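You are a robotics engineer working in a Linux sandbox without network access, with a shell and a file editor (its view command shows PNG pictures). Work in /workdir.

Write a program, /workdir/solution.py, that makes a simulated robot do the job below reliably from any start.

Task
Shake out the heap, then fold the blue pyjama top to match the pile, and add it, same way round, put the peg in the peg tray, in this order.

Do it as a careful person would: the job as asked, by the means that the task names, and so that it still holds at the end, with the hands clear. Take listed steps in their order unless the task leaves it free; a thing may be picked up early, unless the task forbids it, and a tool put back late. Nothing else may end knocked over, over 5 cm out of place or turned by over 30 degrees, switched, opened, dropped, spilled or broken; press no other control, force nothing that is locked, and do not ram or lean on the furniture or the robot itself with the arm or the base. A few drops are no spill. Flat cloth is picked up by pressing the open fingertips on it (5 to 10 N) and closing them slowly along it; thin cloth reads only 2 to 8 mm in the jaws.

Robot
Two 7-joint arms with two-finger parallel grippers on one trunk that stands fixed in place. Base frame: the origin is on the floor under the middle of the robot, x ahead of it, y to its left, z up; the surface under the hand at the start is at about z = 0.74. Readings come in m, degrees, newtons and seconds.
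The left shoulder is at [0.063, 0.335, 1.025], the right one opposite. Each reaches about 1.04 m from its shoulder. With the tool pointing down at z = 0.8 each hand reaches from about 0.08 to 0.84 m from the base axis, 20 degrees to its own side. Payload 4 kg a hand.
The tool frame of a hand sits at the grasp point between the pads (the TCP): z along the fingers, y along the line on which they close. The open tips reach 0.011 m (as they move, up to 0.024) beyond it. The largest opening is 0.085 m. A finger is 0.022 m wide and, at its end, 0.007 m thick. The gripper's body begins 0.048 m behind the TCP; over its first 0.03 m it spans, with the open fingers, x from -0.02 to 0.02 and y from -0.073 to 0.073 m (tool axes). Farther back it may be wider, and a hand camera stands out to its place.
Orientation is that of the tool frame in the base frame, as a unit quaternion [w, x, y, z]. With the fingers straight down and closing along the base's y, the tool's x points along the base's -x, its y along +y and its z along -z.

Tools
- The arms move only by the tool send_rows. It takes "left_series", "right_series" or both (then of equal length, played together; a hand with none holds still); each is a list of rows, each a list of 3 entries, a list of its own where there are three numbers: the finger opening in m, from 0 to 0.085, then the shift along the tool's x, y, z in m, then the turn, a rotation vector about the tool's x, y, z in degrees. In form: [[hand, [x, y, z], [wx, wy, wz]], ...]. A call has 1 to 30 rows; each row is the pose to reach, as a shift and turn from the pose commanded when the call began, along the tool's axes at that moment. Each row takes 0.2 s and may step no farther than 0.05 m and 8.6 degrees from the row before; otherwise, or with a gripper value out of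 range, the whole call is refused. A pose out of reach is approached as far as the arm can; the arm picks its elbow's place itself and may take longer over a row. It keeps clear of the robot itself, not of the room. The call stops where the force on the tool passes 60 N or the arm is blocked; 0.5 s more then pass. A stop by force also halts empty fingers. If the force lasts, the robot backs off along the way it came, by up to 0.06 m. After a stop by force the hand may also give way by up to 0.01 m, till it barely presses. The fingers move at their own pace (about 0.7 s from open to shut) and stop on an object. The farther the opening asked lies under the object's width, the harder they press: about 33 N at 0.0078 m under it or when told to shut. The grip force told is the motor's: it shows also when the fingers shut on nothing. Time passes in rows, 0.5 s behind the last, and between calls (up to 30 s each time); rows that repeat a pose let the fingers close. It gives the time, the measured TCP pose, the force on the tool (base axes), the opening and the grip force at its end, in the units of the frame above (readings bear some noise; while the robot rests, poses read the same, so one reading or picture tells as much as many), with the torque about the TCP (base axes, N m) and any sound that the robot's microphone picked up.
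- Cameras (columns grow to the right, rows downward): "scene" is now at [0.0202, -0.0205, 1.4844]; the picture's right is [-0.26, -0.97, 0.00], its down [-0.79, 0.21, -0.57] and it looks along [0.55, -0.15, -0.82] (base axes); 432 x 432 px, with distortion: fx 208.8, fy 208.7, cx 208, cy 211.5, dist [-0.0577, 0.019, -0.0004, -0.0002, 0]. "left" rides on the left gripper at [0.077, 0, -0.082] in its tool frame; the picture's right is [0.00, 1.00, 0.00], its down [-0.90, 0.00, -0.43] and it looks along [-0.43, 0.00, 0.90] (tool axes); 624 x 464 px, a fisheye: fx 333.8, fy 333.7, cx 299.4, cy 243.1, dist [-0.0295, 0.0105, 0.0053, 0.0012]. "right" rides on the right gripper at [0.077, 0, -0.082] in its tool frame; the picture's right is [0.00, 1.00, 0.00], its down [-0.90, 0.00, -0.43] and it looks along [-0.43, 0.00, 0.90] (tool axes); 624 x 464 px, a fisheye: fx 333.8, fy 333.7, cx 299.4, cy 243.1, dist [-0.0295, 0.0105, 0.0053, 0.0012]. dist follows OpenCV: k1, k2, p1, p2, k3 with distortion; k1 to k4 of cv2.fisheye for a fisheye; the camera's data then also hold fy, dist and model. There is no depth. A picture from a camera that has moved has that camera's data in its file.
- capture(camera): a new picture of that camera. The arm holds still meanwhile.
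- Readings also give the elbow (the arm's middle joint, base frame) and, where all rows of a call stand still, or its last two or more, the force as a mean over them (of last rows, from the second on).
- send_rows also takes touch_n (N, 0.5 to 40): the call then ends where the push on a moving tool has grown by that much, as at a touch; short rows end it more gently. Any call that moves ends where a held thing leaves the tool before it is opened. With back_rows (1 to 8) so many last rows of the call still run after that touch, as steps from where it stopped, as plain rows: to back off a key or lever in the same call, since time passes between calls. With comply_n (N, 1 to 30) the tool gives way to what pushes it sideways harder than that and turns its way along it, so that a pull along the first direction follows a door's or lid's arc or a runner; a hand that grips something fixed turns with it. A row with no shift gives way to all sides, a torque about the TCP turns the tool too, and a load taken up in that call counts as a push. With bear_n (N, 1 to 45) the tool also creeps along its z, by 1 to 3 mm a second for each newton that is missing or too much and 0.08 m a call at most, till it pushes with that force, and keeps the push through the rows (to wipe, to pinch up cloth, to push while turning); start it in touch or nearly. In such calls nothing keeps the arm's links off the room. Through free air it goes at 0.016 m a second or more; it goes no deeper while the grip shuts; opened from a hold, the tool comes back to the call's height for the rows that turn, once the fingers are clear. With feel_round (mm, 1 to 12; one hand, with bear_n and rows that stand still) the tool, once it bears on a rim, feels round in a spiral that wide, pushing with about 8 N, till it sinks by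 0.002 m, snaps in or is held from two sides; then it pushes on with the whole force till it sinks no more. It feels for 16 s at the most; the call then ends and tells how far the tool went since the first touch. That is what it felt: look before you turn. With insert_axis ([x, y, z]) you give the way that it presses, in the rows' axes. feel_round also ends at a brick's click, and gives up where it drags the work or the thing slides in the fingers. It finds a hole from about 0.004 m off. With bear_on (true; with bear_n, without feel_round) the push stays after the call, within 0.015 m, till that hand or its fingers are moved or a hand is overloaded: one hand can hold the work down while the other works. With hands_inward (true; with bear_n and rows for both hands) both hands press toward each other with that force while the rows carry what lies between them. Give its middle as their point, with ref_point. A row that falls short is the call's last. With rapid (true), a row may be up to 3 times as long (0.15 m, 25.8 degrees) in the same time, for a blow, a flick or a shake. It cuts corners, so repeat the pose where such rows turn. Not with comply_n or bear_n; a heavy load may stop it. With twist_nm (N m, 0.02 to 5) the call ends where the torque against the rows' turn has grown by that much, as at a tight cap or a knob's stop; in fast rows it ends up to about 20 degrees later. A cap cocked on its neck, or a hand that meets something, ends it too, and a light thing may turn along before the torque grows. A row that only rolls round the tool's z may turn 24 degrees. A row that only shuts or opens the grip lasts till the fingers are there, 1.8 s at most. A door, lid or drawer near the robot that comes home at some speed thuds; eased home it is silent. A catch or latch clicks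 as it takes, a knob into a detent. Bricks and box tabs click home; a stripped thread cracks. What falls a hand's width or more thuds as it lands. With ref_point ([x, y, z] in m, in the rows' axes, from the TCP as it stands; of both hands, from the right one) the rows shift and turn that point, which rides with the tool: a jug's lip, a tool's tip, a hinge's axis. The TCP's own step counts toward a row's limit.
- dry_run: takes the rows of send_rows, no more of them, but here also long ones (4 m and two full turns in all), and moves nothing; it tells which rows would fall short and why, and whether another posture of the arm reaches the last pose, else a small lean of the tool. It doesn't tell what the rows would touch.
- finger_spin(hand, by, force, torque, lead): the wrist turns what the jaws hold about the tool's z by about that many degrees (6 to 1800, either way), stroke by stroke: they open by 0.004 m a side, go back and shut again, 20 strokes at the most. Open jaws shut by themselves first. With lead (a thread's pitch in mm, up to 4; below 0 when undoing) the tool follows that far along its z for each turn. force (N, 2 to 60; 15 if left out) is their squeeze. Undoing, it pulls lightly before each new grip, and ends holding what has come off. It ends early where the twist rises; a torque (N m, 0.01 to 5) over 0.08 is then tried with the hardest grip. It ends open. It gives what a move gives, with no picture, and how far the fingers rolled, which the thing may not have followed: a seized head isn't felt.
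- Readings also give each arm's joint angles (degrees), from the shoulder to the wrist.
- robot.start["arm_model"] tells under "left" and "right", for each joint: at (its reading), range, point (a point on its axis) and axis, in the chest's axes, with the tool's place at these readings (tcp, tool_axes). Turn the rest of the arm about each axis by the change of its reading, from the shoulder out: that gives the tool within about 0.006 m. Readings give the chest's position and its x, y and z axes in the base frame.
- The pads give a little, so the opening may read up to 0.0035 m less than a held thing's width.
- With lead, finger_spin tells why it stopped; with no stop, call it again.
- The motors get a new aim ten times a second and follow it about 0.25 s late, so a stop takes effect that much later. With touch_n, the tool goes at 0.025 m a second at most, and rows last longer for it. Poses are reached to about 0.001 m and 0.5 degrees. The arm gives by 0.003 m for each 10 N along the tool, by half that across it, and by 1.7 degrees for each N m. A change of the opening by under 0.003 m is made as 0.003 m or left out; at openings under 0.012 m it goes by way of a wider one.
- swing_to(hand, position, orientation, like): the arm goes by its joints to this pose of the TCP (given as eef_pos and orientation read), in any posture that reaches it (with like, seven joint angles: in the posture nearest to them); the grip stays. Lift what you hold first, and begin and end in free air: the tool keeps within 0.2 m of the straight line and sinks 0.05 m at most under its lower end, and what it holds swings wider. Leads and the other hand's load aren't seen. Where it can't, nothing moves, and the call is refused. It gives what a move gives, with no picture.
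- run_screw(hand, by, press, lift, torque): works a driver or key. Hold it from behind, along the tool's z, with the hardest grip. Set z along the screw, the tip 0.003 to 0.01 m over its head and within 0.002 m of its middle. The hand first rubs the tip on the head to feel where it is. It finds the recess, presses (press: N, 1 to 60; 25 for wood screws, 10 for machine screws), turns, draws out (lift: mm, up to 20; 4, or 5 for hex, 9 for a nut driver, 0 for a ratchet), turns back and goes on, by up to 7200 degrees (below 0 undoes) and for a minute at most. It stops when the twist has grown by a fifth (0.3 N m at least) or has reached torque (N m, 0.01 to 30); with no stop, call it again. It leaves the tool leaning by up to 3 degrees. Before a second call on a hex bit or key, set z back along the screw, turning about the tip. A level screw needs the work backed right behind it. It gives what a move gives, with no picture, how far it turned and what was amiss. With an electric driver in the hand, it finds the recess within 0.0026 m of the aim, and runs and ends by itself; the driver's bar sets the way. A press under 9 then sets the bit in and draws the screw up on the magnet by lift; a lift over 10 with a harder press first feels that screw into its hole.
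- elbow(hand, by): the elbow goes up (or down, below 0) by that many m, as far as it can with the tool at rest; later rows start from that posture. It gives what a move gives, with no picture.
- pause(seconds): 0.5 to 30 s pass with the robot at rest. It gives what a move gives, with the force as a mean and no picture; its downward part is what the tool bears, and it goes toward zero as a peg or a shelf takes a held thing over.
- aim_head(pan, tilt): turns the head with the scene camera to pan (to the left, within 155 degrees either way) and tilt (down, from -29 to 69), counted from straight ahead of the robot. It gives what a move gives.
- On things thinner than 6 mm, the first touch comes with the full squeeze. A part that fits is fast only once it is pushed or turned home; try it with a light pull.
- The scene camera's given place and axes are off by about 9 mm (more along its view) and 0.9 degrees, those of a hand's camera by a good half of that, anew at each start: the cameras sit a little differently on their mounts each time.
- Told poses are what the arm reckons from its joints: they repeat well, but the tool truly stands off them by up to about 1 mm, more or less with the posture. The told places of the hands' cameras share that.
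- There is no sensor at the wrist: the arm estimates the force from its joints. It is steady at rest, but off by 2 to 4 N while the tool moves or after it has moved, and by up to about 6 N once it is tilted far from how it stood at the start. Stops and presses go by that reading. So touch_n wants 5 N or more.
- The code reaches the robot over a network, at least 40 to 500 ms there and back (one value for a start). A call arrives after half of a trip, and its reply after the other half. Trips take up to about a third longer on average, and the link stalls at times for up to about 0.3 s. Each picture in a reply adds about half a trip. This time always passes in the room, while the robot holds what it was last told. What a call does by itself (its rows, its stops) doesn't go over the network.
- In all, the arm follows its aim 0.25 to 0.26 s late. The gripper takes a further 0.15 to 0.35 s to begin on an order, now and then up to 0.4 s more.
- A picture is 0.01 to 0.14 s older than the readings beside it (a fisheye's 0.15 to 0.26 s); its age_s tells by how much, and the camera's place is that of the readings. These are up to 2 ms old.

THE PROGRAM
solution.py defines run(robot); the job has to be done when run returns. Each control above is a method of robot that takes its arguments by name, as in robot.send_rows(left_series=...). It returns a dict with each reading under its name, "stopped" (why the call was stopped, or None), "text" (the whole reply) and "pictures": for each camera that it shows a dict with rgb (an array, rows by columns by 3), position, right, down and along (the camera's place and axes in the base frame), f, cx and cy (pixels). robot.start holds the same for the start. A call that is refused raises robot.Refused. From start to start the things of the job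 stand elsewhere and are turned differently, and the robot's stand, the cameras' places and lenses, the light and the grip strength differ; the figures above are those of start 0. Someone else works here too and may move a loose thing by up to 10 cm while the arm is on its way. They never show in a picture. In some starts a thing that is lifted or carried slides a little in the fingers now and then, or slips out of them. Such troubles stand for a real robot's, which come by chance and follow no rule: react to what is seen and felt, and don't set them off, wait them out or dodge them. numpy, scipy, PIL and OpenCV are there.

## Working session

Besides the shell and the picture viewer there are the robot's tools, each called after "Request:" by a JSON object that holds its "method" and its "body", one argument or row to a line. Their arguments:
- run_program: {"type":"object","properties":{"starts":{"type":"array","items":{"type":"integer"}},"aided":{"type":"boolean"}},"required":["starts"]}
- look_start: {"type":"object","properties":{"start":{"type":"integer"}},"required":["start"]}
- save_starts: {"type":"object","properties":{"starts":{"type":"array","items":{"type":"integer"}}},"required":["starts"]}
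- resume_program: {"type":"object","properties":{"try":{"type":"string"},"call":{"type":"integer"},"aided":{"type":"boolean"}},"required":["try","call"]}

Start 0 reads:
time_s: 0.0
left_eef_pos: [0.3763, -0.0136, 1.0575]
left_orientation: [0.0, 0.0, 1.0, 0.001]
left_contact_force: [0.0, 0.0, 0.0]
left_torque: [0.0, 0.0, 0.0]
left_gripper_width: 0.0851
left_grip_force: 0.1
left_joint angles: [32.8, 23.6, -22.5, 76.4, 9.0, 81.7, 125.0]
left_elbow: [0.2031, 0.245, 1.4109]
right_eef_pos: [0.4557, -0.3638, 1.0568]
right_orientation: [0.002, 0.0, 1.0, 0.0]
right_contact_force: [0.0, 0.0, 0.0]
right_torque: [0.0, 0.0, 0.0]
right_gripper_width: 0.0851
right_grip_force: 0.1
right_joint angles: [48.1, 23.9, 77.7, 92.1, -23.6, 82.9, -148.4]
right_elbow: [0.186, -0.2058, 1.407]
chest position: [0.0001, 0.0002, 1.0249]
chest axes: [[1.0, -0.0004, 0.0], [0.0004, 1.0, 0.0], [0.0, 0.0, 1.0]]
head pan, tilt: [-15.0, 55.4]
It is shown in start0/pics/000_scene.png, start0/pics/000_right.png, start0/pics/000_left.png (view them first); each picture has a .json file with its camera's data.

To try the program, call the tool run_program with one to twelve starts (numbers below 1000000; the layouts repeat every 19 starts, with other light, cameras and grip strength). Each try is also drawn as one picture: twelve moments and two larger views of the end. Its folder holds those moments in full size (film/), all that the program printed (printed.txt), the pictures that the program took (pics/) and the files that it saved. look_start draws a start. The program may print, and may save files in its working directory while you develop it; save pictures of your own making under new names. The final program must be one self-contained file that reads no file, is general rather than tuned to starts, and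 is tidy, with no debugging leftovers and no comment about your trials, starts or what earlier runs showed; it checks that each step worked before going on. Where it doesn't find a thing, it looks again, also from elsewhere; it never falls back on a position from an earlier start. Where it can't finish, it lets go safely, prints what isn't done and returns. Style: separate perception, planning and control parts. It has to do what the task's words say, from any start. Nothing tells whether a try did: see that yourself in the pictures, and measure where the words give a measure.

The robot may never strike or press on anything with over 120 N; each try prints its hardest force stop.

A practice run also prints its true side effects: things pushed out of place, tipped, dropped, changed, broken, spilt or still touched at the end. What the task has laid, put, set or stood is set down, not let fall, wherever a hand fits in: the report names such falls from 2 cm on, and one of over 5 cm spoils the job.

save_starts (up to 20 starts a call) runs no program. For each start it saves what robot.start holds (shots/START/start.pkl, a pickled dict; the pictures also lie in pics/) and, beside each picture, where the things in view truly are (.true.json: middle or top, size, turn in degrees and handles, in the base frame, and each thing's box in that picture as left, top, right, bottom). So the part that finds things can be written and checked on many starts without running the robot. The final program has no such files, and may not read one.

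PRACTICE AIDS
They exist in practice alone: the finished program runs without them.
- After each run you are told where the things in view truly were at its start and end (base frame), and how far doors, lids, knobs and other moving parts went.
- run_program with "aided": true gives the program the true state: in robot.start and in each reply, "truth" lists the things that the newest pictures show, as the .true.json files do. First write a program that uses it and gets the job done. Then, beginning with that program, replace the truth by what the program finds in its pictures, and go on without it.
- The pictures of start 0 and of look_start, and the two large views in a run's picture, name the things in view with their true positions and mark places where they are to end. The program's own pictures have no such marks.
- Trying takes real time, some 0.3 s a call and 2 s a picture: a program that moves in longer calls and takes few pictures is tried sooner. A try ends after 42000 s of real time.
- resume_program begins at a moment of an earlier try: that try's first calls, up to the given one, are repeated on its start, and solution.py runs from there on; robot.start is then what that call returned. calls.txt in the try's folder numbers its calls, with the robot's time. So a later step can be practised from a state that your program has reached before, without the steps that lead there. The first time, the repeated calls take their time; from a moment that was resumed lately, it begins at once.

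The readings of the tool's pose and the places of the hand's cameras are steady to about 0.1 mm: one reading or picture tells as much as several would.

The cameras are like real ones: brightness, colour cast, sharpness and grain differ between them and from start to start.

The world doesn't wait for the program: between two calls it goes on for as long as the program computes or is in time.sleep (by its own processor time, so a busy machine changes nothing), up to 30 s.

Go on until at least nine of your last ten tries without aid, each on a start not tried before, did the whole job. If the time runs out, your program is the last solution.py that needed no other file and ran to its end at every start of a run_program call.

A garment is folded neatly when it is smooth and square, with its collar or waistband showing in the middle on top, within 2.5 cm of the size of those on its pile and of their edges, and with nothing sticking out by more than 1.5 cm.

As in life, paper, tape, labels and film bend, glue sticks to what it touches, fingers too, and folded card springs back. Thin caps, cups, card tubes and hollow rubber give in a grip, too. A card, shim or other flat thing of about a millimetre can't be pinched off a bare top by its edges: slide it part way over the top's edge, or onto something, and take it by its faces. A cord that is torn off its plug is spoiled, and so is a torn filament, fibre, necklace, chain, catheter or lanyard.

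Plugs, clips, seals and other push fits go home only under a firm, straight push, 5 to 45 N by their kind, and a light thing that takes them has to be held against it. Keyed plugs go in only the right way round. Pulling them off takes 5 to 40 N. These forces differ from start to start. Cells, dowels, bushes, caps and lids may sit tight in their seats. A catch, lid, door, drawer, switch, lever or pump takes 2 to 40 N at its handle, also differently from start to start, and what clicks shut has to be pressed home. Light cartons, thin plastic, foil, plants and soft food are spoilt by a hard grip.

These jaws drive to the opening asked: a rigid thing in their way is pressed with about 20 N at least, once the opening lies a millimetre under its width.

```bash
cd /workdir; ls -laR . | head -50; cat start0/pics/*.json; nproc; free -g; python3 -c "import cv2, scipy, numpy; print(cv2.__version__, scipy.__version__, numpy.__version__)"; pip list 2>/dev/null
```

```text
.:
total 16
drwxr-xr-x  4 agent agent 4096 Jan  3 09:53 .
drwxr-xr-x 22 root  root  4096 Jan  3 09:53 ..
drwxr-xr-x  2 agent agent 4096 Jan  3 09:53 pics
drwxr-xr-x  3 agent agent 4096 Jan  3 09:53 start0

./pics:
total 8
drwxr-xr-x 2 agent agent 4096 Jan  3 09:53 .
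drwxr-xr-x 4 agent agent 4096 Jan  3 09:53 ..

./start0:
total 12
drwxr-xr-x 3 agent agent 4096 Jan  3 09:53 .
drwxr-xr-x 4 agent agent 4096 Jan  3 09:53 ..
drwxr-xr-x 2 agent agent 4096 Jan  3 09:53 pics

./start0/pics:
total 1048
drwxr-xr-x 2 agent agent   4096 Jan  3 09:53 .
drwxr-xr-x 3 agent agent   4096 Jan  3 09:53 ..
-rw-r--r-- 1 agent agent    272 Jan  1  1970 000_left.json
-rw-r--r-- 1 agent agent 433111 Jan  1  1970 000_left.png
-rw-r--r-- 1 agent agent    272 Jan  1  1970 000_right.json
-rw-r--r-- 1 agent agent 310270 Jan  1  1970 000_right.png
-rw-r--r-- 1 agent agent    276 Jan  1  1970 000_scene.json
-rw-r--r-- 1 agent agent 305680 Jan  1  1970 000_scene.png
{"position": [0.2992, -0.0142, 1.1401], "right": [0.0006, 1.0, 0.0008], "down": [0.9027, -0.0009, 0.4304], "along": [0.4304, 0.0003, -0.9027], "f": 333.8, "cx": 299.4, "cy": 243.1, "fy": 333.7, "dist": [-0.0295, 0.0105, 0.0053, 0.0012], "model": "fisheye", "age_s": 0.172}{"position": [0.3781, -0.3647, 1.1379], "right": [-0.0001, 1.0, -0.001], "down": [0.9016, 0.0006, 0.4326], "along": [0.4326, -0.0009, -0.9016], "f": 333.8, "cx": 299.4, "cy": 243.1, "fy": 333.7, "dist": [-0.0295, 0.0105, 0.0053, 0.0012], "model": "fisheye", "age_s": 0.22}{"position": [0.0202, -0.0205, 1.4844], "right": [-0.26, -0.9656, 0.0], "down": [-0.7949, 0.214, -0.5677], "along": [0.5482, -0.1476, -0.8232], "f": 208.8, "cx": 208.0, "cy": 211.5, "fy": 208.7, "dist": [-0.0577, 0.019, -0.0004, -0.0002, 0], "model": "radial", "age_s": 0.046}2
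               total        used        free      shared  buff/cache   available
Mem:               3           0           3           0           0           3
Swap:              0           0           0
4.12.0 1.16.1 2.3.5
```

View /workdir/start0/pics/000_scene.png

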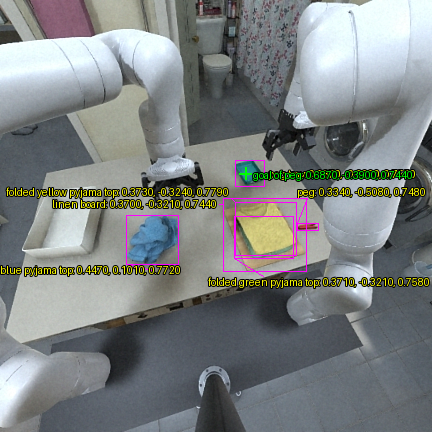

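View /workdir/start0/pics/000_right.png

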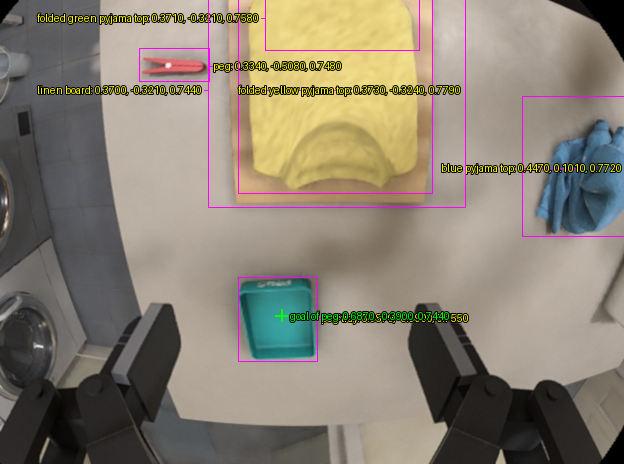

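View /workdir/start0/pics/000_left.png

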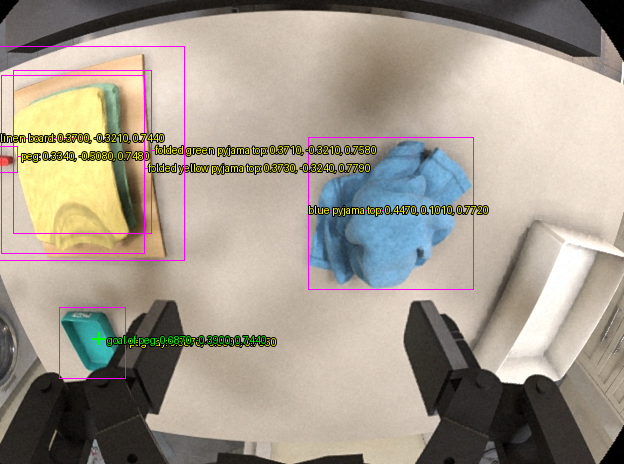

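Request:
{"method": "save_starts", "body": {
  "starts": [0,1,2,3,4,5,6,7,8,9,10,11,12,13,14,15,16,17,18]
}}

```text
shots/0: start.pkl, pics/000_scene.true.json, pics/000_right.true.json, pics/000_left.true.json
shots/1: start.pkl, pics/000_scene.true.json, pics/000_right.true.json, pics/000_left.true.json
shots/2: start.pkl, pics/000_scene.true.json, pics/000_right.true.json, pics/000_left.true.json
shots/3: start.pkl, pics/000_scene.true.json, pics/000_right.true.json, pics/000_left.true.json
shots/4: start.pkl, pics/000_scene.true.json, pics/000_right.true.json, pics/000_left.true.json
shots/5: start.pkl, pics/000_scene.true.json, pics/000_right.true.json, pics/000_left.true.json
shots/6: start.pkl, pics/000_scene.true.json, pics/000_right.true.json, pics/000_left.true.json
shots/7: start.pkl, pics/000_scene.true.json, pics/000_right.true.json, pics/000_left.true.json
shots/8: start.pkl, pics/000_scene.true.json, pics/000_right.true.json, pics/000_left.true.json
shots/9: start.pkl, pics/000_scene.true.json, pics/000_right.true.json, pics/000_left.true.json
shots/10: start.pkl, pics/000_scene.true.json, pics/000_right.true.json, pics/000_left.true.json
shots/11: start.pkl, pics/000_scene.true.json, pics/000_right.true.json, pics/000_left.true.json
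shots/12: start.pkl, pics/000_scene.true.json, pics/000_right.true.json, pics/000_left.true.json
shots/13: start.pkl, pics/000_scene.true.json, pics/000_right.true.json, pics/000_left.true.json
shots/14: start.pkl, pics/000_scene.true.json, pics/000_right.true.json, pics/000_left.true.json
shots/15: start.pkl, pics/000_scene.true.json, pics/000_right.true.json, pics/000_left.true.json
shots/16: start.pkl, pics/000_scene.true.json, pics/000_right.true.json, pics/000_left.true.json
shots/17: start.pkl, pics/000_scene.true.json, pics/000_right.true.json, pics/000_left.true.json
shots/18: start.pkl, pics/000_scene.true.json, pics/000_right.true.json, pics/000_left.true.json
```

Request:
{"method": "look_start", "body": {
  "start": 1
}}

```text
time_s: 0.0
left_eef_pos: [0.5374, -0.082, 1.0186]
left_orientation: [0.0, 0.001, 1.0, 0.0]
left_contact_force: [0.0, 0.0, 0.0]
left_torque: [0.0, 0.0, 0.0]
left_gripper_width: 0.0851
left_grip_force: 0.1
left_joint angles: [36.1, 49.8, -15.9, 35.8, 12.1, 95.3, 134.6]
left_elbow: [0.322, 0.146, 1.2981]
right_eef_pos: [0.4963, -0.5883, 1.064]
right_orientation: [0.0, 0.0, 1.0, 0.0]
right_contact_force: [0.0, 0.0, 0.0]
right_torque: [0.0, 0.0, 0.0]
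right_gripper_width: 0.0851
right_grip_force: 0.1
right_joint angles: [-10.7, 29.5, 36.0, 68.0, -16.8, 87.5, -136.2]
right_elbow: [0.2659, -0.3762, 1.3891]
chest position: [-0.0, -0.0, 1.0248]
chest axes: [[1.0, -0.0004, 0.0], [0.0004, 1.0, 0.0], [0.0, 0.0, 1.0]]
head pan, tilt: [-20.0, 61.6]
pictures: runs/002_start1/pics/000_scene.png, runs/002_start1/pics/000_right.png, runs/002_start1/pics/000_left.png
```

```bash
cd /workdir; ls -R shots/0 runs; cat shots/0/pics/000_scene.true.json; echo; cat shots/0/pics/000_left.true.json; python3 -c "
import pickle
s=pickle.load(open('shots/0/start.pkl','rb'))
for k,v in s.items():
    if k=='pictures':
        for c,p in v.items(): print(c,{a:(b if a!='rgb' else b.shape) for a,b in p.items()})
    else: print(k,repr(v))
"
```

```text
runs:
002_start1

runs/002_start1:
pics

runs/002_start1/pics:
000_left.json
000_left.png
000_right.json
000_right.png
000_scene.json
000_scene.png

shots/0:
pics
start.pkl

shots/0/pics:
000_left.json
000_left.png
000_left.true.json
000_right.json
000_right.png
000_right.true.json
000_scene.json
000_scene.png
000_scene.true.json
{"time_s": 0.0, "things": [{"name": "blue pyjama top", "centre": [0.447, 0.101, 0.772], "corners": [[0.518, 0.001, 0.744], [0.548, 0.05, 0.744], [0.4, 0.218, 0.748], [0.348, 0.145, 0.742]], "top_z": 0.851, "own_corners": [[0.526, 0.105, 0.741], [0.454, 0.097, 0.741], [0.398, 0.199, 0.741], [0.502, 0.024, 0.741]], "lies_open": 0.2, "neck": [0.363, 0.123, 0.745], "box": [126, 215, 178, 264]}, {"name": "peg", "centre": [0.334, -0.508, 0.748], "size": [0.078, 0.02, 0.016], "yaw": -99.0, "tilt": 0, "foot_top_z": [0.74, 0.756], "box": [297, 223, 318, 230]}, {"name": "peg tray", "top": [0.687, -0.39, 0.744], "size": [0.09, 0.12], "yaw": -86.0}, {"name": "folded yellow pyjama top",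 "centre": [0.373, -0.324, 0.779], "size": [0.189, 0.229, 0.021], "yaw": -88.0, "tilt": 0, "foot_top_z": [0.769, 0.79], "box": [235, 202, 296, 255]}, {"name": "folded green pyjama top", "centre": [0.371, -0.321, 0.758], "size": [0.189, 0.229, 0.021], "yaw": -91.0, "tilt": 0, "foot_top_z": [0.746, 0.77], "box": [234, 216, 293, 258]}, {"name": "linen board", "centre": [0.37, -0.321, 0.744], "size": [0.24, 0.28, 0.008], "yaw": -89.0, "tilt": 0, "foot_top_z": [0.74, 0.748], "box": [223, 198, 306, 271]}, {"name": "peg tray", "centre": [0.687, -0.39, 0.755], "size": [0.1, 0.13, 0.03], "yaw": -86.0, "tilt": 0, "foot_top_z": [0.74, 0.77], "box": [235, 160, 264, 186]}]}
{"time_s": 0.0, "things": [{"name": "blue pyjama top", "centre": [0.447, 0.101, 0.772], "corners": [[0.518, 0.001, 0.744], [0.548, 0.05, 0.744], [0.4, 0.218, 0.748], [0.348, 0.145, 0.742]], "top_z": 0.851, "own_corners": [[0.526, 0.105, 0.741], [0.454, 0.097, 0.741], [0.398, 0.199, 0.741], [0.502, 0.024, 0.741]], "lies_open": 0.2, "neck": [0.363, 0.123, 0.745], "box": [308, 137, 473, 289]}, {"name": "peg", "centre": [0.334, -0.508, 0.748], "size": [0.078, 0.02, 0.016], "yaw": -99.0, "tilt": 0, "foot_top_z": [0.74, 0.756], "box": [-21, 146, 17, 172]}, {"name": "peg tray", "top": [0.687, -0.39, 0.744], "size": [0.09, 0.12], "yaw": -86.0}, {"name": "folded yellow pyjama top", "centre": [0.373, -0.324, 0.779], "size": [0.189, 0.229, 0.021], "yaw": -88.0, "tilt": 0, "foot_top_z": [0.769, 0.79], "box": [1, 75, 144, 253]}, {"name": "folded green pyjama top", "centre": [0.371, -0.321, 0.758], "size": [0.189, 0.229, 0.021], "yaw": -91.0, "tilt": 0, "foot_top_z": [0.746, 0.77], "box": [13, 70, 151, 233]}, {"name": "linen board", "centre": [0.37, -0.321, 0.744], "size": [0.24, 0.28, 0.008], "yaw": -89.0, "tilt": 0, "foot_top_z":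 [0.74, 0.748], "box": [-5, 46, 184, 260]}, {"name": "peg tray", "centre": [0.687, -0.39, 0.755], "size": [0.1, 0.13, 0.03], "yaw": -86.0, "tilt": 0, "foot_top_z": [0.74, 0.77], "box": [59, 307, 125, 378]}]}stopped None
text 'time_s: 0.0\nleft_eef_pos: [0.3763, -0.0136, 1.0575]\nleft_orientation: [0.0, 0.0, 1.0, 0.001]\nleft_contact_force: [0.0, 0.0, 0.0]\nleft_torque: [0.0, 0.0, 0.0]\nleft_gripper_width: 0.0851\nleft_grip_force: 0.1\nleft_joint angles: [32.8, 23.6, -22.5, 76.4, 9.0, 81.7, 125.0]\nleft_elbow: [0.2031, 0.245, 1.4109]\nright_eef_pos: [0.4557, -0.3638, 1.0568]\nright_orientation: [0.002, 0.0, 1.0, 0.0]\nright_contact_force: [0.0, 0.0, 0.0]\nright_torque: [0.0, 0.0, 0.0]\nright_gripper_width: 0.0851\nright_grip_force: 0.1\nright_joint angles: [48.1, 23.9, 77.7, 92.1, -23.6, 82.9, -148.4]\nright_elbow: [0.186, -0.2058, 1.407]\nchest position: [0.0001, 0.0002, 1.0249]\nchest axes: [[1.0, -0.0004, 0.0], [0.0004, 1.0, 0.0], [0.0, 0.0, 1.0]]\nhead pan, tilt: [-15.0, 55.4]'
time_s 0.0
left_eef_pos [0.3763, -0.0136, 1.0575]
left_orientation [0.0, 0.0, 1.0, 0.001]
left_contact_force [0.0, 0.0, 0.0]
left_torque [0.0, 0.0, 0.0]
left_gripper_width 0.0851
left_grip_force 0.1
left_joint angles [32.8, 23.6, -22.5, 76.4, 9.0, 81.7, 125.0]
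left_elbow [0.2031, 0.245, 1.4109]
right_eef_pos [0.4557, -0.3638, 1.0568]
right_orientation [0.002, 0.0, 1.0, 0.0]
right_contact_force [0.0, 0.0, 0.0]
right_torque [0.0, 0.0, 0.0]
right_gripper_width 0.0851
right_grip_force 0.1
right_joint angles [48.1, 23.9, 77.7, 92.1, -23.6, 82.9, -148.4]
right_elbow [0.186, -0.2058, 1.407]
chest position [0.0001, 0.0002, 1.0249]
chest axes [[1.0, -0.0004, 0.0], [0.0004, 1.0, 0.0], [0.0, 0.0, 1.0]]
head pan, tilt [-15.0, 55.4]
scene {'position': array([ 0.0202, -0.0205,  1.4844]), 'right': array([-0.26  , -0.9656,  0.    ]), 'down': array([-0.7949,  0.214 , -0.5677]), 'along': array([ 0.5482, -0.1476, -0.8232]), 'f': 208.8, 'cx': 208.0, 'cy': 211.5, 'fy': 208.7, 'dist': array([-0.0577,  0.019 , -0.0004, -0.0002,  0.    ]), 'model': 'radial', 'age_s': 0.046, 'rgb': (432, 432, 3)}
right {'position': array([ 0.3781, -0.3647,  1.1379]), 'right': array([-1.e-04,  1.e+00, -1.e-03]), 'down': array([9.016e-01, 6.000e-04, 4.326e-01]), 'along': array([ 4.326e-01, -9.000e-04, -9.016e-01]), 'f': 333.8, 'cx': 299.4, 'cy': 243.1, 'fy': 333.7, 'dist': array([-0.0295,  0.0105,  0.0053,  0.0012]), 'model': 'fisheye', 'age_s': 0.22, 'rgb': (464, 624, 3)}
left {'position': array([ 0.2992, -0.0142,  1.1401]), 'right': array([6.e-04, 1.e+00, 8.e-04]), 'down': array([ 9.027e-01, -9.000e-04,  4.304e-01]), 'along': array([ 4.304e-01,  3.000e-04, -9.027e-01]), 'f': 333.8, 'cx': 299.4, 'cy': 243.1, 'fy': 333.7, 'dist': array([-0.0295,  0.0105,  0.0053,  0.0012]), 'model': 'fisheye', 'age_s': 0.172, 'rgb': (464, 624, 3)}
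arm_model {'left': {'at': [32.84, 23.59, -22.53, 76.42, 8.98, 81.73, 125.03], 'range': [[-175.0, 175.0], [-126.0, 126.0], [-175.0, 175.0], [2.0, 145.0], [-175.0, 175.0], [-117.0, 117.0], [-175.0, 175.0]], 'point': [[0.06, 0.33, -0.1284], [0.0629, 0.3345, 0.0], [0.1371, 0.2942, 0.1928], [0.2028, 0.2448, 0.3866], [0.3161, 0.0722, 0.3575], [0.3762, -0.0137, 0.3422], [0.3762, -0.0136, 0.1748]], 'axis': [[0.0, 0.0, -1.0], [0.5423, 0.8402, 0.0], [0.3362, -0.217, 0.9164], [0.7959, 0.5857, -0.1533], [0.5683, -0.8101, -0.1442], [0.8187, 0.5742, 0.0012], [0.0007, 0.001, -1.0]], 'slides': [False, False, False, False, False, False, False], 'tcp': [0.3763, -0.0135, 0.0327], 'tool_axes': [[-1.0, -0.0001, -0.0007], [-0.0001, 1.0, 0.001], [0.0007, 0.001, -1.0]]}, 'right': {'at': [48.07, 23.93, 77.69, 92.14, -23.6, 82.9, -148.42], 'range': [[-175.0, 175.0], [-126.0, 126.0], [-175.0, 175.0], [2.0, 145.0], [-175.0, 175.0], [-117.0, 117.0], [-175.0, 175.0]], 'point': [[0.06, -0.33, -0.1284], [0.064, -0.3336, 0.0], [0.1258, -0.2744, 0.1923], [0.1856, -0.2057, 0.3821], [0.3648, -0.3087, 0.3544], [0.4545, -0.3635, 0.3416], [0.4552, -0.3635, 0.1742]], 'axis': [[0.0, 0.0, 1.0], [-0.744, 0.6682, 0.0], [-0.2711, -0.3018, -0.914], [0.4381, 0.8068, -0.3964], [-0.8463, 0.5188, 0.1205], [0.5227, 0.8525, 0.0011], [-0.0033, 0.0007, 1.0]], 'slides': [False, False, False, False, False, False, False], 'tcp': [0.4556, -0.3636, 0.0321], 'tool_axes': [[-1.0, -0.001, -0.0033], [-0.001, 1.0, -0.0007], [0.0033, -0.0007, -1.0]]}}
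```

```bash
cd /workdir; mkdir -p view; python3 -c "
import cv2,numpy as np
ims=[cv2.imread(f'shots/{i}/pics/000_scene.png') for i in range(19)]
ims.append(ims[0]*0)
for k in range(0,20,12):
    a=ims[k:k+12]
    while len(a)%4: a.append(ims[0]*0)
    cv2.imwrite(f'view/sc{k}.png',np.vstack([np.hstack(a[i:i+4]) for i in range(0,len(a),4)]))
"
```

```text
(no output)
```

View /workdir/view/sc0.png

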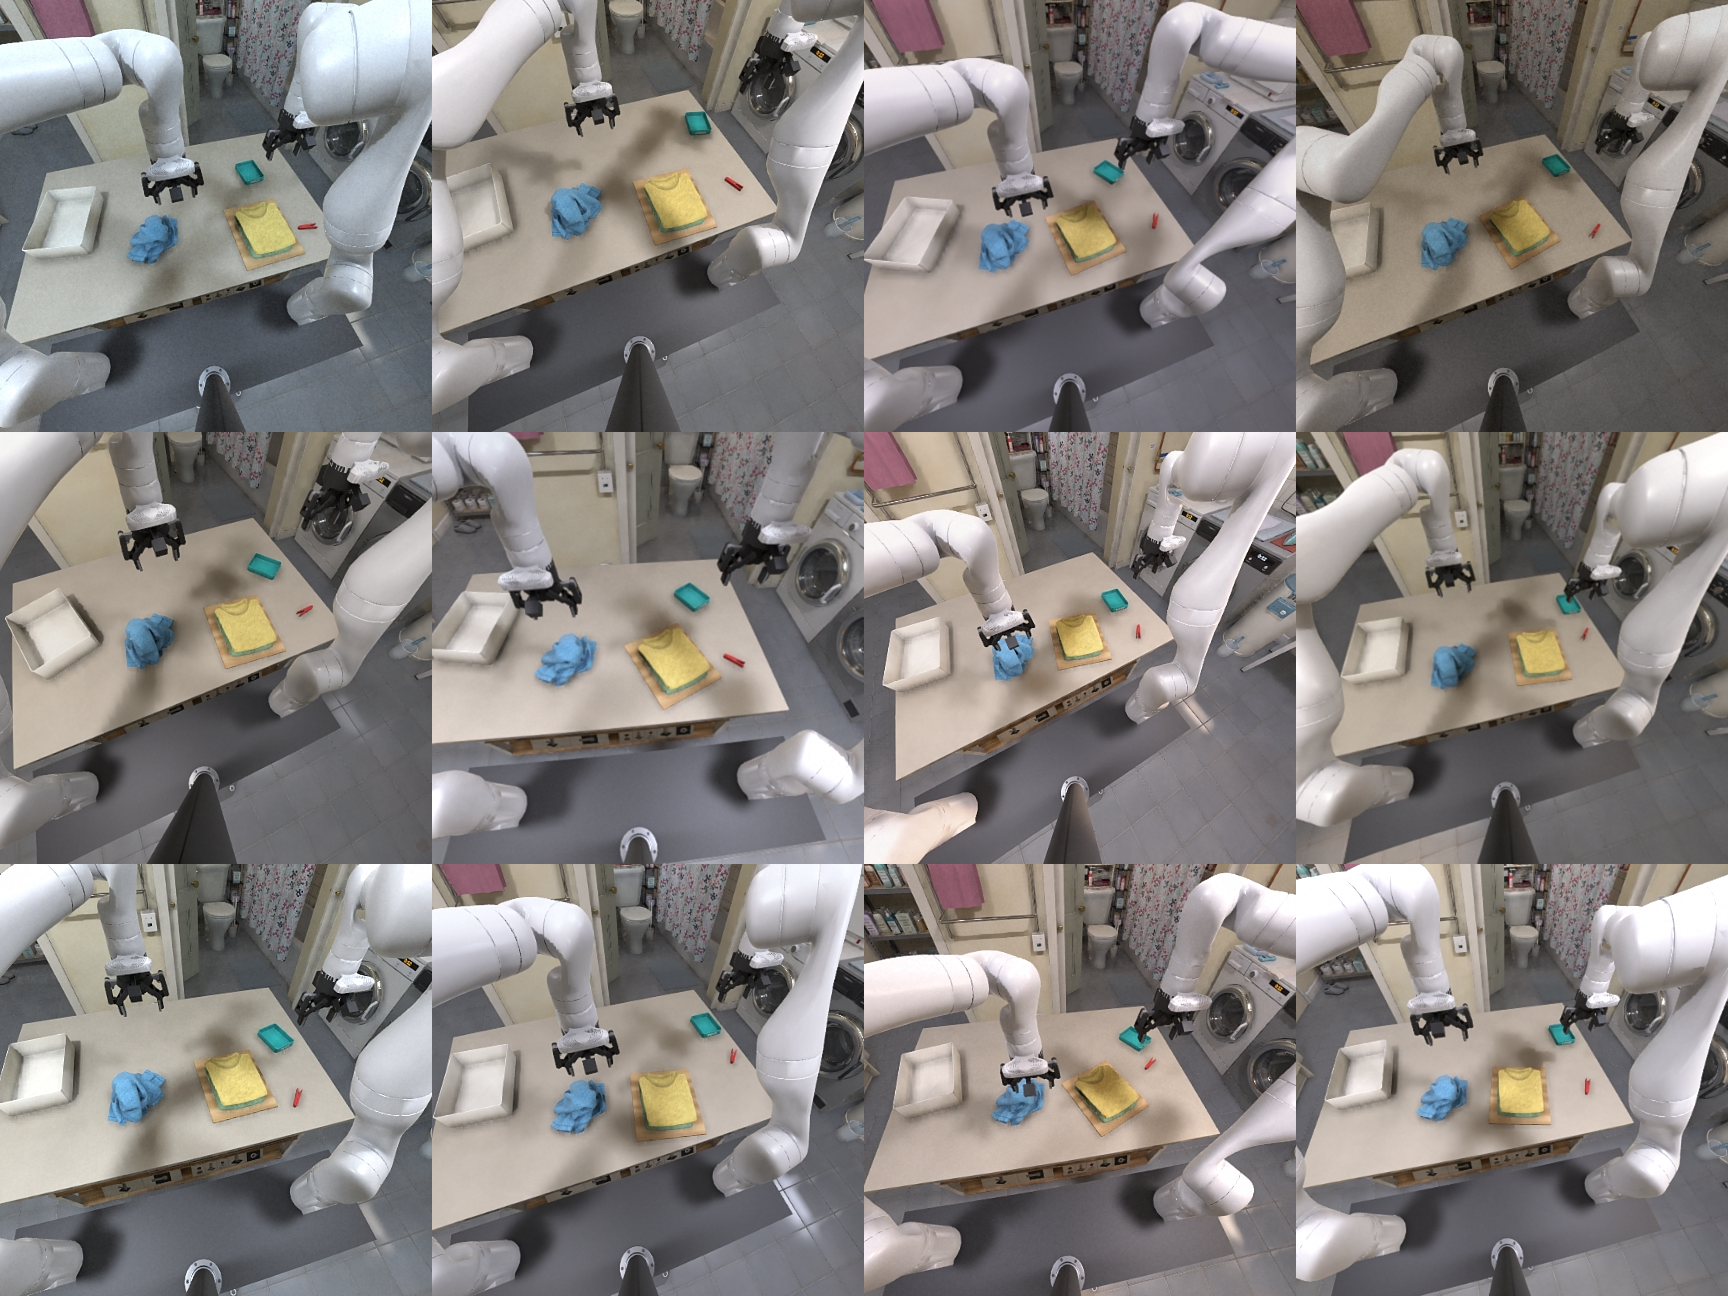

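View /workdir/view/sc12.png

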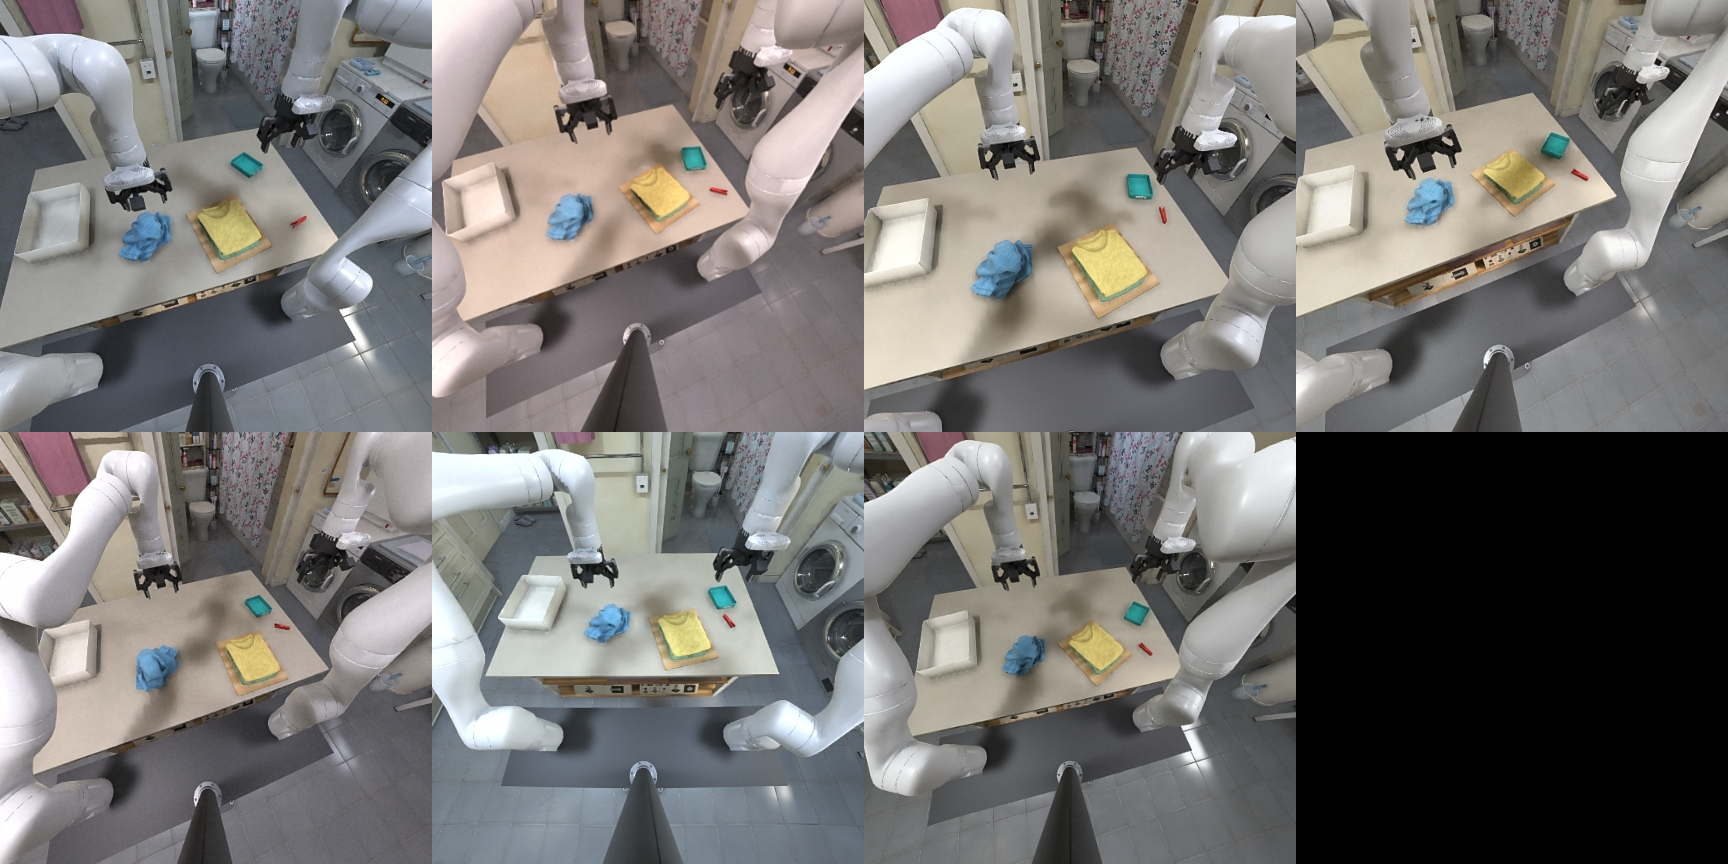

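```bash
cd /workdir; python3 -c "
import json,pickle
for i in range(19):
    d={}
    for c in ['scene','left','right']:
        for t in json.load(open(f'shots/{i}/pics/000_{c}.true.json'))['things']:
            if 'centre' in t: d[t['name']]=t
    s=pickle.load(open(f'shots/{i}/start.pkl','rb'))
    print(i,s['left_eef_pos'],s['right_eef_pos'],s['head pan, tilt'])
    for n,t in d.items(): print('    ',n,t['centre'],t.get('size',''),t.get('yaw',''),t.get('foot_top_z',t.get('top_z')),t.get('lies_open',''))
"
```

```text
0 [0.3763, -0.0136, 1.0575] [0.4557, -0.3638, 1.0568] [-15.0, 55.4]
     blue pyjama top [0.447, 0.101, 0.772]   0.851 0.2
     peg [0.334, -0.508, 0.748] [0.078, 0.02, 0.016] -99.0 [0.74, 0.756] 
     folded yellow pyjama top [0.373, -0.324, 0.779] [0.189, 0.229, 0.021] -88.0 [0.769, 0.79] 
     folded green pyjama top [0.371, -0.321, 0.758] [0.189, 0.229, 0.021] -91.0 [0.746, 0.77] 
     linen board [0.37, -0.321, 0.744] [0.24, 0.28, 0.008] -89.0 [0.74, 0.748] 
     peg tray [0.687, -0.39, 0.755] [0.1, 0.13, 0.03] -86.0 [0.74, 0.77] 
1 [0.5374, -0.082, 1.0186] [0.4963, -0.5883, 1.064] [-20.0, 61.6]
     blue pyjama top [0.453, 0.069, 0.772]   0.851 0.2
     peg [0.357, -0.557, 0.748] [0.078, 0.02, 0.016] -153.0 [0.74, 0.756] 
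     folded yellow pyjama top [0.362, -0.292, 0.779] [0.189, 0.229, 0.021] -92.0 [0.769, 0.79] 
     folded green pyjama top [0.36, -0.291, 0.758] [0.189, 0.229, 0.021] -95.0 [0.746, 0.77] 
     peg tray [0.716, -0.579, 0.755] [0.1, 0.13, 0.03] -104.0 [0.74, 0.77] 
     linen board [0.359, -0.289, 0.744] [0.24, 0.28, 0.008] -93.0 [0.74, 0.748] 
2 [0.3758, -0.0116, 1.0362] [0.4155, -0.3506, 1.0811] [-16.5, 54.8]
     blue pyjama top [0.453, 0.119, 0.772]   0.851 0.2
     peg [0.378, -0.52, 0.748] [0.078, 0.02, 0.016] -37.0 [0.74, 0.756] 
     folded yellow pyjama top [0.415, -0.207, 0.779] [0.189, 0.229, 0.021] -82.0 [0.769, 0.79] 
     folded green pyjama top [0.415, -0.199, 0.758] [0.189, 0.229, 0.021] -85.0 [0.746, 0.77] 
     linen board [0.412, -0.205, 0.744] [0.24, 0.28, 0.008] -83.0 [0.74, 0.748] 
3 [0.5379, -0.0773, 1.0326] [0.468, -0.6226, 1.0114] [-20.8, 54.8]
     blue pyjama top [0.453, 0.069, 0.772]   0.851 0.2
     peg [0.284, -0.543, 0.748] [0.078, 0.02, 0.016] 120.0 [0.74, 0.756] 
     folded yellow pyjama top [0.417, -0.245, 0.779] [0.189, 0.229, 0.021] -79.0 [0.769, 0.79] 
     folded green pyjama top [0.417, -0.235, 0.758] [0.189, 0.229, 0.021] -82.0 [0.746, 0.77] 
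     peg tray [0.695, -0.58, 0.755] [0.1, 0.13, 0.03] -85.0 [0.74, 0.77] 
     linen board [0.414, -0.242, 0.744] [0.24, 0.28, 0.008] -81.0 [0.74, 0.748] 
4 [0.4517, -0.0865, 1.0951] [0.4082, -0.5384, 1.1121] [-23.2, 61.7]
     blue pyjama top [0.453, 0.019, 0.772]   0.851 0.2
     peg [0.343, -0.613, 0.748] [0.078, 0.02, 0.016] 98.0 [0.74, 0.756] 
     folded yellow pyjama top [0.37, -0.339, 0.779] [0.189, 0.229, 0.021] -94.0 [0.769, 0.79] 
     folded green pyjama top [0.368, -0.34, 0.758] [0.189, 0.229, 0.021] -97.0 [0.746, 0.77] 
     linen board [0.367, -0.336, 0.744] [0.24, 0.28, 0.008] -96.0 [0.74, 0.748] 
     peg tray [0.622, -0.575, 0.755] [0.1, 0.13, 0.03] -52.0 [0.74, 0.77] 
5 [0.4325, 0.1562, 1.0596] [0.4528, -0.3016, 1.1098] [-5.3, 55.2]
     blue pyjama top [0.497, 0.201, 0.772]   0.851 0.2
     peg [0.437, -0.392, 0.748] [0.078, 0.02, 0.016] -129.0 [0.74, 0.756] 
     folded yellow pyjama top [0.46, -0.167, 0.779] [0.189, 0.229, 0.021] -66.0 [0.769, 0.79] 
     folded green pyjama top [0.457, -0.166, 0.758] [0.189, 0.229, 0.021] -68.0 [0.746, 0.77] 
     linen board [0.457, -0.165, 0.744] [0.24, 0.28, 0.008] -67.0 [0.74, 0.748] 
6 [0.3759, -0.0218, 1.0169] [0.4345, -0.5714, 1.0171] [-27.1, 57.0]
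     blue pyjama top [0.503, 0.019, 0.772]   0.851 0.2
     peg [0.35, -0.56, 0.748] [0.078, 0.02, 0.016] 142.0 [0.74, 0.756] 
     peg tray [0.572, -0.573, 0.755] [0.1, 0.13, 0.03] -97.0 [0.74, 0.77] 
     folded yellow pyjama top [0.455, -0.29, 0.779] [0.189, 0.229, 0.021] -104.0 [0.769, 0.79] 
     folded green pyjama top [0.454, -0.288, 0.758] [0.189, 0.229, 0.021] -107.0 [0.746, 0.77] 
     linen board [0.453, -0.287, 0.744] [0.24, 0.28, 0.008] -105.0 [0.74, 0.748] 
7 [0.5425, 0.0309, 1.0739] [0.4699, -0.4152, 1.011] [-12.9, 55.8]
     blue pyjama top [0.453, 0.119, 0.772]   0.851 0.2
     peg [0.478, -0.537, 0.748] [0.078, 0.02, 0.016] 135.0 [0.74, 0.756] 
     folded yellow pyjama top [0.424, -0.273, 0.779] [0.189, 0.229, 0.021] -95.0 [0.769, 0.79] 
     folded green pyjama top [0.423, -0.274, 0.758] [0.189, 0.229, 0.021] -98.0 [0.746, 0.77] 
     linen board [0.422, -0.27, 0.744] [0.24, 0.28, 0.008] -97.0 [0.74, 0.748] 
     peg tray [0.688, -0.54, 0.755] [0.1, 0.13, 0.03] -92.0 [0.74, 0.77] 
8 [0.5431, 0.0205, 1.0867] [0.4414, -0.4457, 1.0441] [-13.7, 53.9]
     blue pyjama top [0.503, 0.119, 0.772]   0.851 0.2
     peg [0.361, -0.447, 0.748] [0.078, 0.02, 0.016] -38.0 [0.74, 0.756] 
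     folded yellow pyjama top [0.486, -0.246, 0.779] [0.189, 0.229, 0.021] -87.0 [0.769, 0.79] 
     folded green pyjama top [0.486, -0.241, 0.758] [0.189, 0.229, 0.021] -90.0 [0.746, 0.77] 
     linen board [0.483, -0.243, 0.744] [0.24, 0.28, 0.008] -88.0 [0.74, 0.748] 
     peg tray [0.658, -0.487, 0.755] [0.1, 0.13, 0.03] -74.0 [0.74, 0.77] 
9 [0.3755, -0.0166, 1.04] [0.5072, -0.5049, 1.0519] [-18.1, 54.8]
     blue pyjama top [0.447, 0.051, 0.772]   0.851 0.2
     peg [0.485, -0.608, 0.748] [0.078, 0.02, 0.016] -39.0 [0.74, 0.756] 
     folded yellow pyjama top [0.373, -0.249, 0.779] [0.189, 0.229, 0.021] -101.0 [0.769, 0.79] 
     folded green pyjama top [0.371, -0.249, 0.758] [0.189, 0.229, 0.021] -103.0 [0.746, 0.77] 
     peg tray [0.692, -0.58, 0.755] [0.1, 0.13, 0.03] -88.0 [0.74, 0.77] 
     linen board [0.371, -0.246, 0.744] [0.24, 0.28, 0.008] -102.0 [0.74, 0.748] 
10 [0.3752, 0.0243, 1.0048] [0.4304, -0.3313, 1.0846] [-8.9, 52.6]
     blue pyjama top [0.497, 0.101, 0.772]   0.851 0.2
     peg [0.601, -0.478, 0.748] [0.078, 0.02, 0.016] -51.0 [0.74, 0.756] 
     folded yellow pyjama top [0.481, -0.234, 0.779] [0.189, 0.229, 0.021] -65.0 [0.769, 0.79] 
     folded green pyjama top [0.478, -0.233, 0.758] [0.189, 0.229, 0.021] -68.0 [0.746, 0.77] 
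     linen board [0.477, -0.232, 0.744] [0.24, 0.28, 0.008] -67.0 [0.74, 0.748] 
11 [0.4559, 0.0629, 1.103] [0.5101, -0.3654, 1.0169] [-10.7, 53.5]
     blue pyjama top [0.497, 0.151, 0.772]   0.851 0.2
     peg [0.432, -0.453, 0.748] [0.078, 0.02, 0.016] -28.0 [0.74, 0.756] 
     folded yellow pyjama top [0.462, -0.16, 0.779] [0.189, 0.229, 0.021] -101.0 [0.769, 0.79] 
     folded green pyjama top [0.46, -0.16, 0.758] [0.189, 0.229, 0.021] -104.0 [0.746, 0.77] 
     linen board [0.46, -0.157, 0.744] [0.24, 0.28, 0.008] -102.0 [0.74, 0.748] 
     peg tray [0.758, -0.454, 0.755] [0.1, 0.13, 0.03] -88.0 [0.74, 0.77] 
12 [0.3733, 0.0466, 1.0428] [0.4207, -0.3446, 1.1002] [-16.9, 55.7]
     blue pyjama top [0.447, 0.101, 0.772]   0.851 0.2
     peg [0.341, -0.502, 0.748] [0.078, 0.02, 0.016] 105.0 [0.74, 0.756] 
     folded yellow pyjama top [0.393, -0.208, 0.779] [0.189, 0.229, 0.021] -79.0 [0.769, 0.79] 
     folded green pyjama top [0.392, -0.199, 0.758] [0.189, 0.229, 0.021] -81.0 [0.746, 0.77] 
     linen board [0.389, -0.206, 0.744] [0.24, 0.28, 0.008] -80.0 [0.74, 0.748] 
13 [0.4553, -0.0649, 1.1103] [0.4373, -0.5005, 1.1125] [-21.0, 61.9]
     blue pyjama top [0.447, 0.101, 0.772]   0.851 0.2
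     peg [0.338, -0.537, 0.748] [0.078, 0.02, 0.016] -126.0 [0.74, 0.756] 
     peg tray [0.544, -0.518, 0.755] [0.1, 0.13, 0.03] -105.0 [0.74, 0.77] 
     folded yellow pyjama top [0.418, -0.278, 0.779] [0.189, 0.229, 0.021] -74.0 [0.769, 0.79] 
     folded green pyjama top [0.417, -0.27, 0.758] [0.189, 0.229, 0.021] -77.0 [0.746, 0.77] 
     linen board [0.415, -0.276, 0.744] [0.24, 0.28, 0.008] -75.0 [0.74, 0.748] 
14 [0.5435, 0.009, 1.0689] [0.4259, -0.4091, 1.0658] [-13.6, 50.2]
     blue pyjama top [0.447, 0.101, 0.772]   0.851 0.2
     peg [0.527, -0.529, 0.748] [0.078, 0.02, 0.016] -18.0 [0.74, 0.756] 
     folded yellow pyjama top [0.381, -0.235, 0.779] [0.189, 0.229, 0.021] -75.0 [0.769, 0.79] 
     folded green pyjama top [0.38, -0.226, 0.758] [0.189, 0.229, 0.021] -78.0 [0.746, 0.77] 
     linen board [0.378, -0.233, 0.744] [0.24, 0.28, 0.008] -76.0 [0.74, 0.748] 
     peg tray [0.696, -0.498, 0.755] [0.1, 0.13, 0.03] -107.0 [0.74, 0.77] 
15 [0.3759, -0.0122, 1.0985] [0.4455, -0.6063, 1.0437] [-21.3, 60.3]
     blue pyjama top [0.547, 0.051, 0.772]   0.851 0.2
     peg [0.439, -0.577, 0.748] [0.078, 0.02, 0.016] 28.0 [0.74, 0.756] 
     peg tray [0.632, -0.561, 0.755] [0.1, 0.13, 0.03] 40.0 [0.74, 0.77] 
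     folded yellow pyjama top [0.535, -0.298, 0.779] [0.189, 0.229, 0.021] -70.0 [0.769, 0.79] 
     folded green pyjama top [0.533, -0.293, 0.758] [0.189, 0.229, 0.021] -73.0 [0.746, 0.77] 
     linen board [0.532, -0.296, 0.744] [0.24, 0.28, 0.008] -71.0 [0.74, 0.748] 
16 [0.5415, -0.0437, 1.0713] [0.3981, -0.5254, 1.1125] [-18.6, 55.4]
     blue pyjama top [0.453, 0.069, 0.772]   0.851 0.2
     peg [0.472, -0.591, 0.748] [0.078, 0.02, 0.016] 54.0 [0.74, 0.756] 
     folded yellow pyjama top [0.356, -0.349, 0.779] [0.189, 0.229, 0.021] -90.0 [0.769, 0.79] 
     folded green pyjama top [0.355, -0.347, 0.758] [0.189, 0.229, 0.021] -93.0 [0.746, 0.77] 
     linen board [0.353, -0.346, 0.744] [0.24, 0.28, 0.008] -91.0 [0.74, 0.748] 
     peg tray [0.644, -0.54, 0.755] [0.1, 0.13, 0.03] -84.0 [0.74, 0.77] 
17 [0.5227, 0.1497, 1.0163] [0.4677, -0.2782, 1.0893] [-0.5, 60.5]
     blue pyjama top [0.547, 0.151, 0.772]   0.851 0.2
     peg [0.557, -0.414, 0.748] [0.078, 0.02, 0.016] -157.0 [0.74, 0.756] 
     folded yellow pyjama top [0.478, -0.181, 0.779] [0.189, 0.229, 0.021] -76.0 [0.769, 0.79] 
     folded green pyjama top [0.477, -0.172, 0.758] [0.189, 0.229, 0.021] -78.0 [0.746, 0.77] 
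     linen board [0.475, -0.179, 0.744] [0.24, 0.28, 0.008] -77.0 [0.74, 0.748] 
     peg tray [0.702, -0.41, 0.755] [0.1, 0.13, 0.03] -78.0 [0.74, 0.77] 
18 [0.5409, 0.0452, 1.0728] [0.4562, -0.3874, 1.0982] [-11.9, 57.9]
     blue pyjama top [0.447, 0.101, 0.772]   0.851 0.2
     peg [0.352, -0.468, 0.748] [0.078, 0.02, 0.016] 24.0 [0.74, 0.756] 
     folded yellow pyjama top [0.412, -0.226, 0.779] [0.189, 0.229, 0.021] -62.0 [0.769, 0.79] 
     folded green pyjama top [0.408, -0.227, 0.758] [0.189, 0.229, 0.021] -64.0 [0.746, 0.77] 
     peg tray [0.569, -0.513, 0.755] [0.1, 0.13, 0.03] 44.0 [0.74, 0.77] 
     linen board [0.408, -0.224, 0.744] [0.24, 0.28, 0.008] -63.0 [0.74, 0.748] 
```

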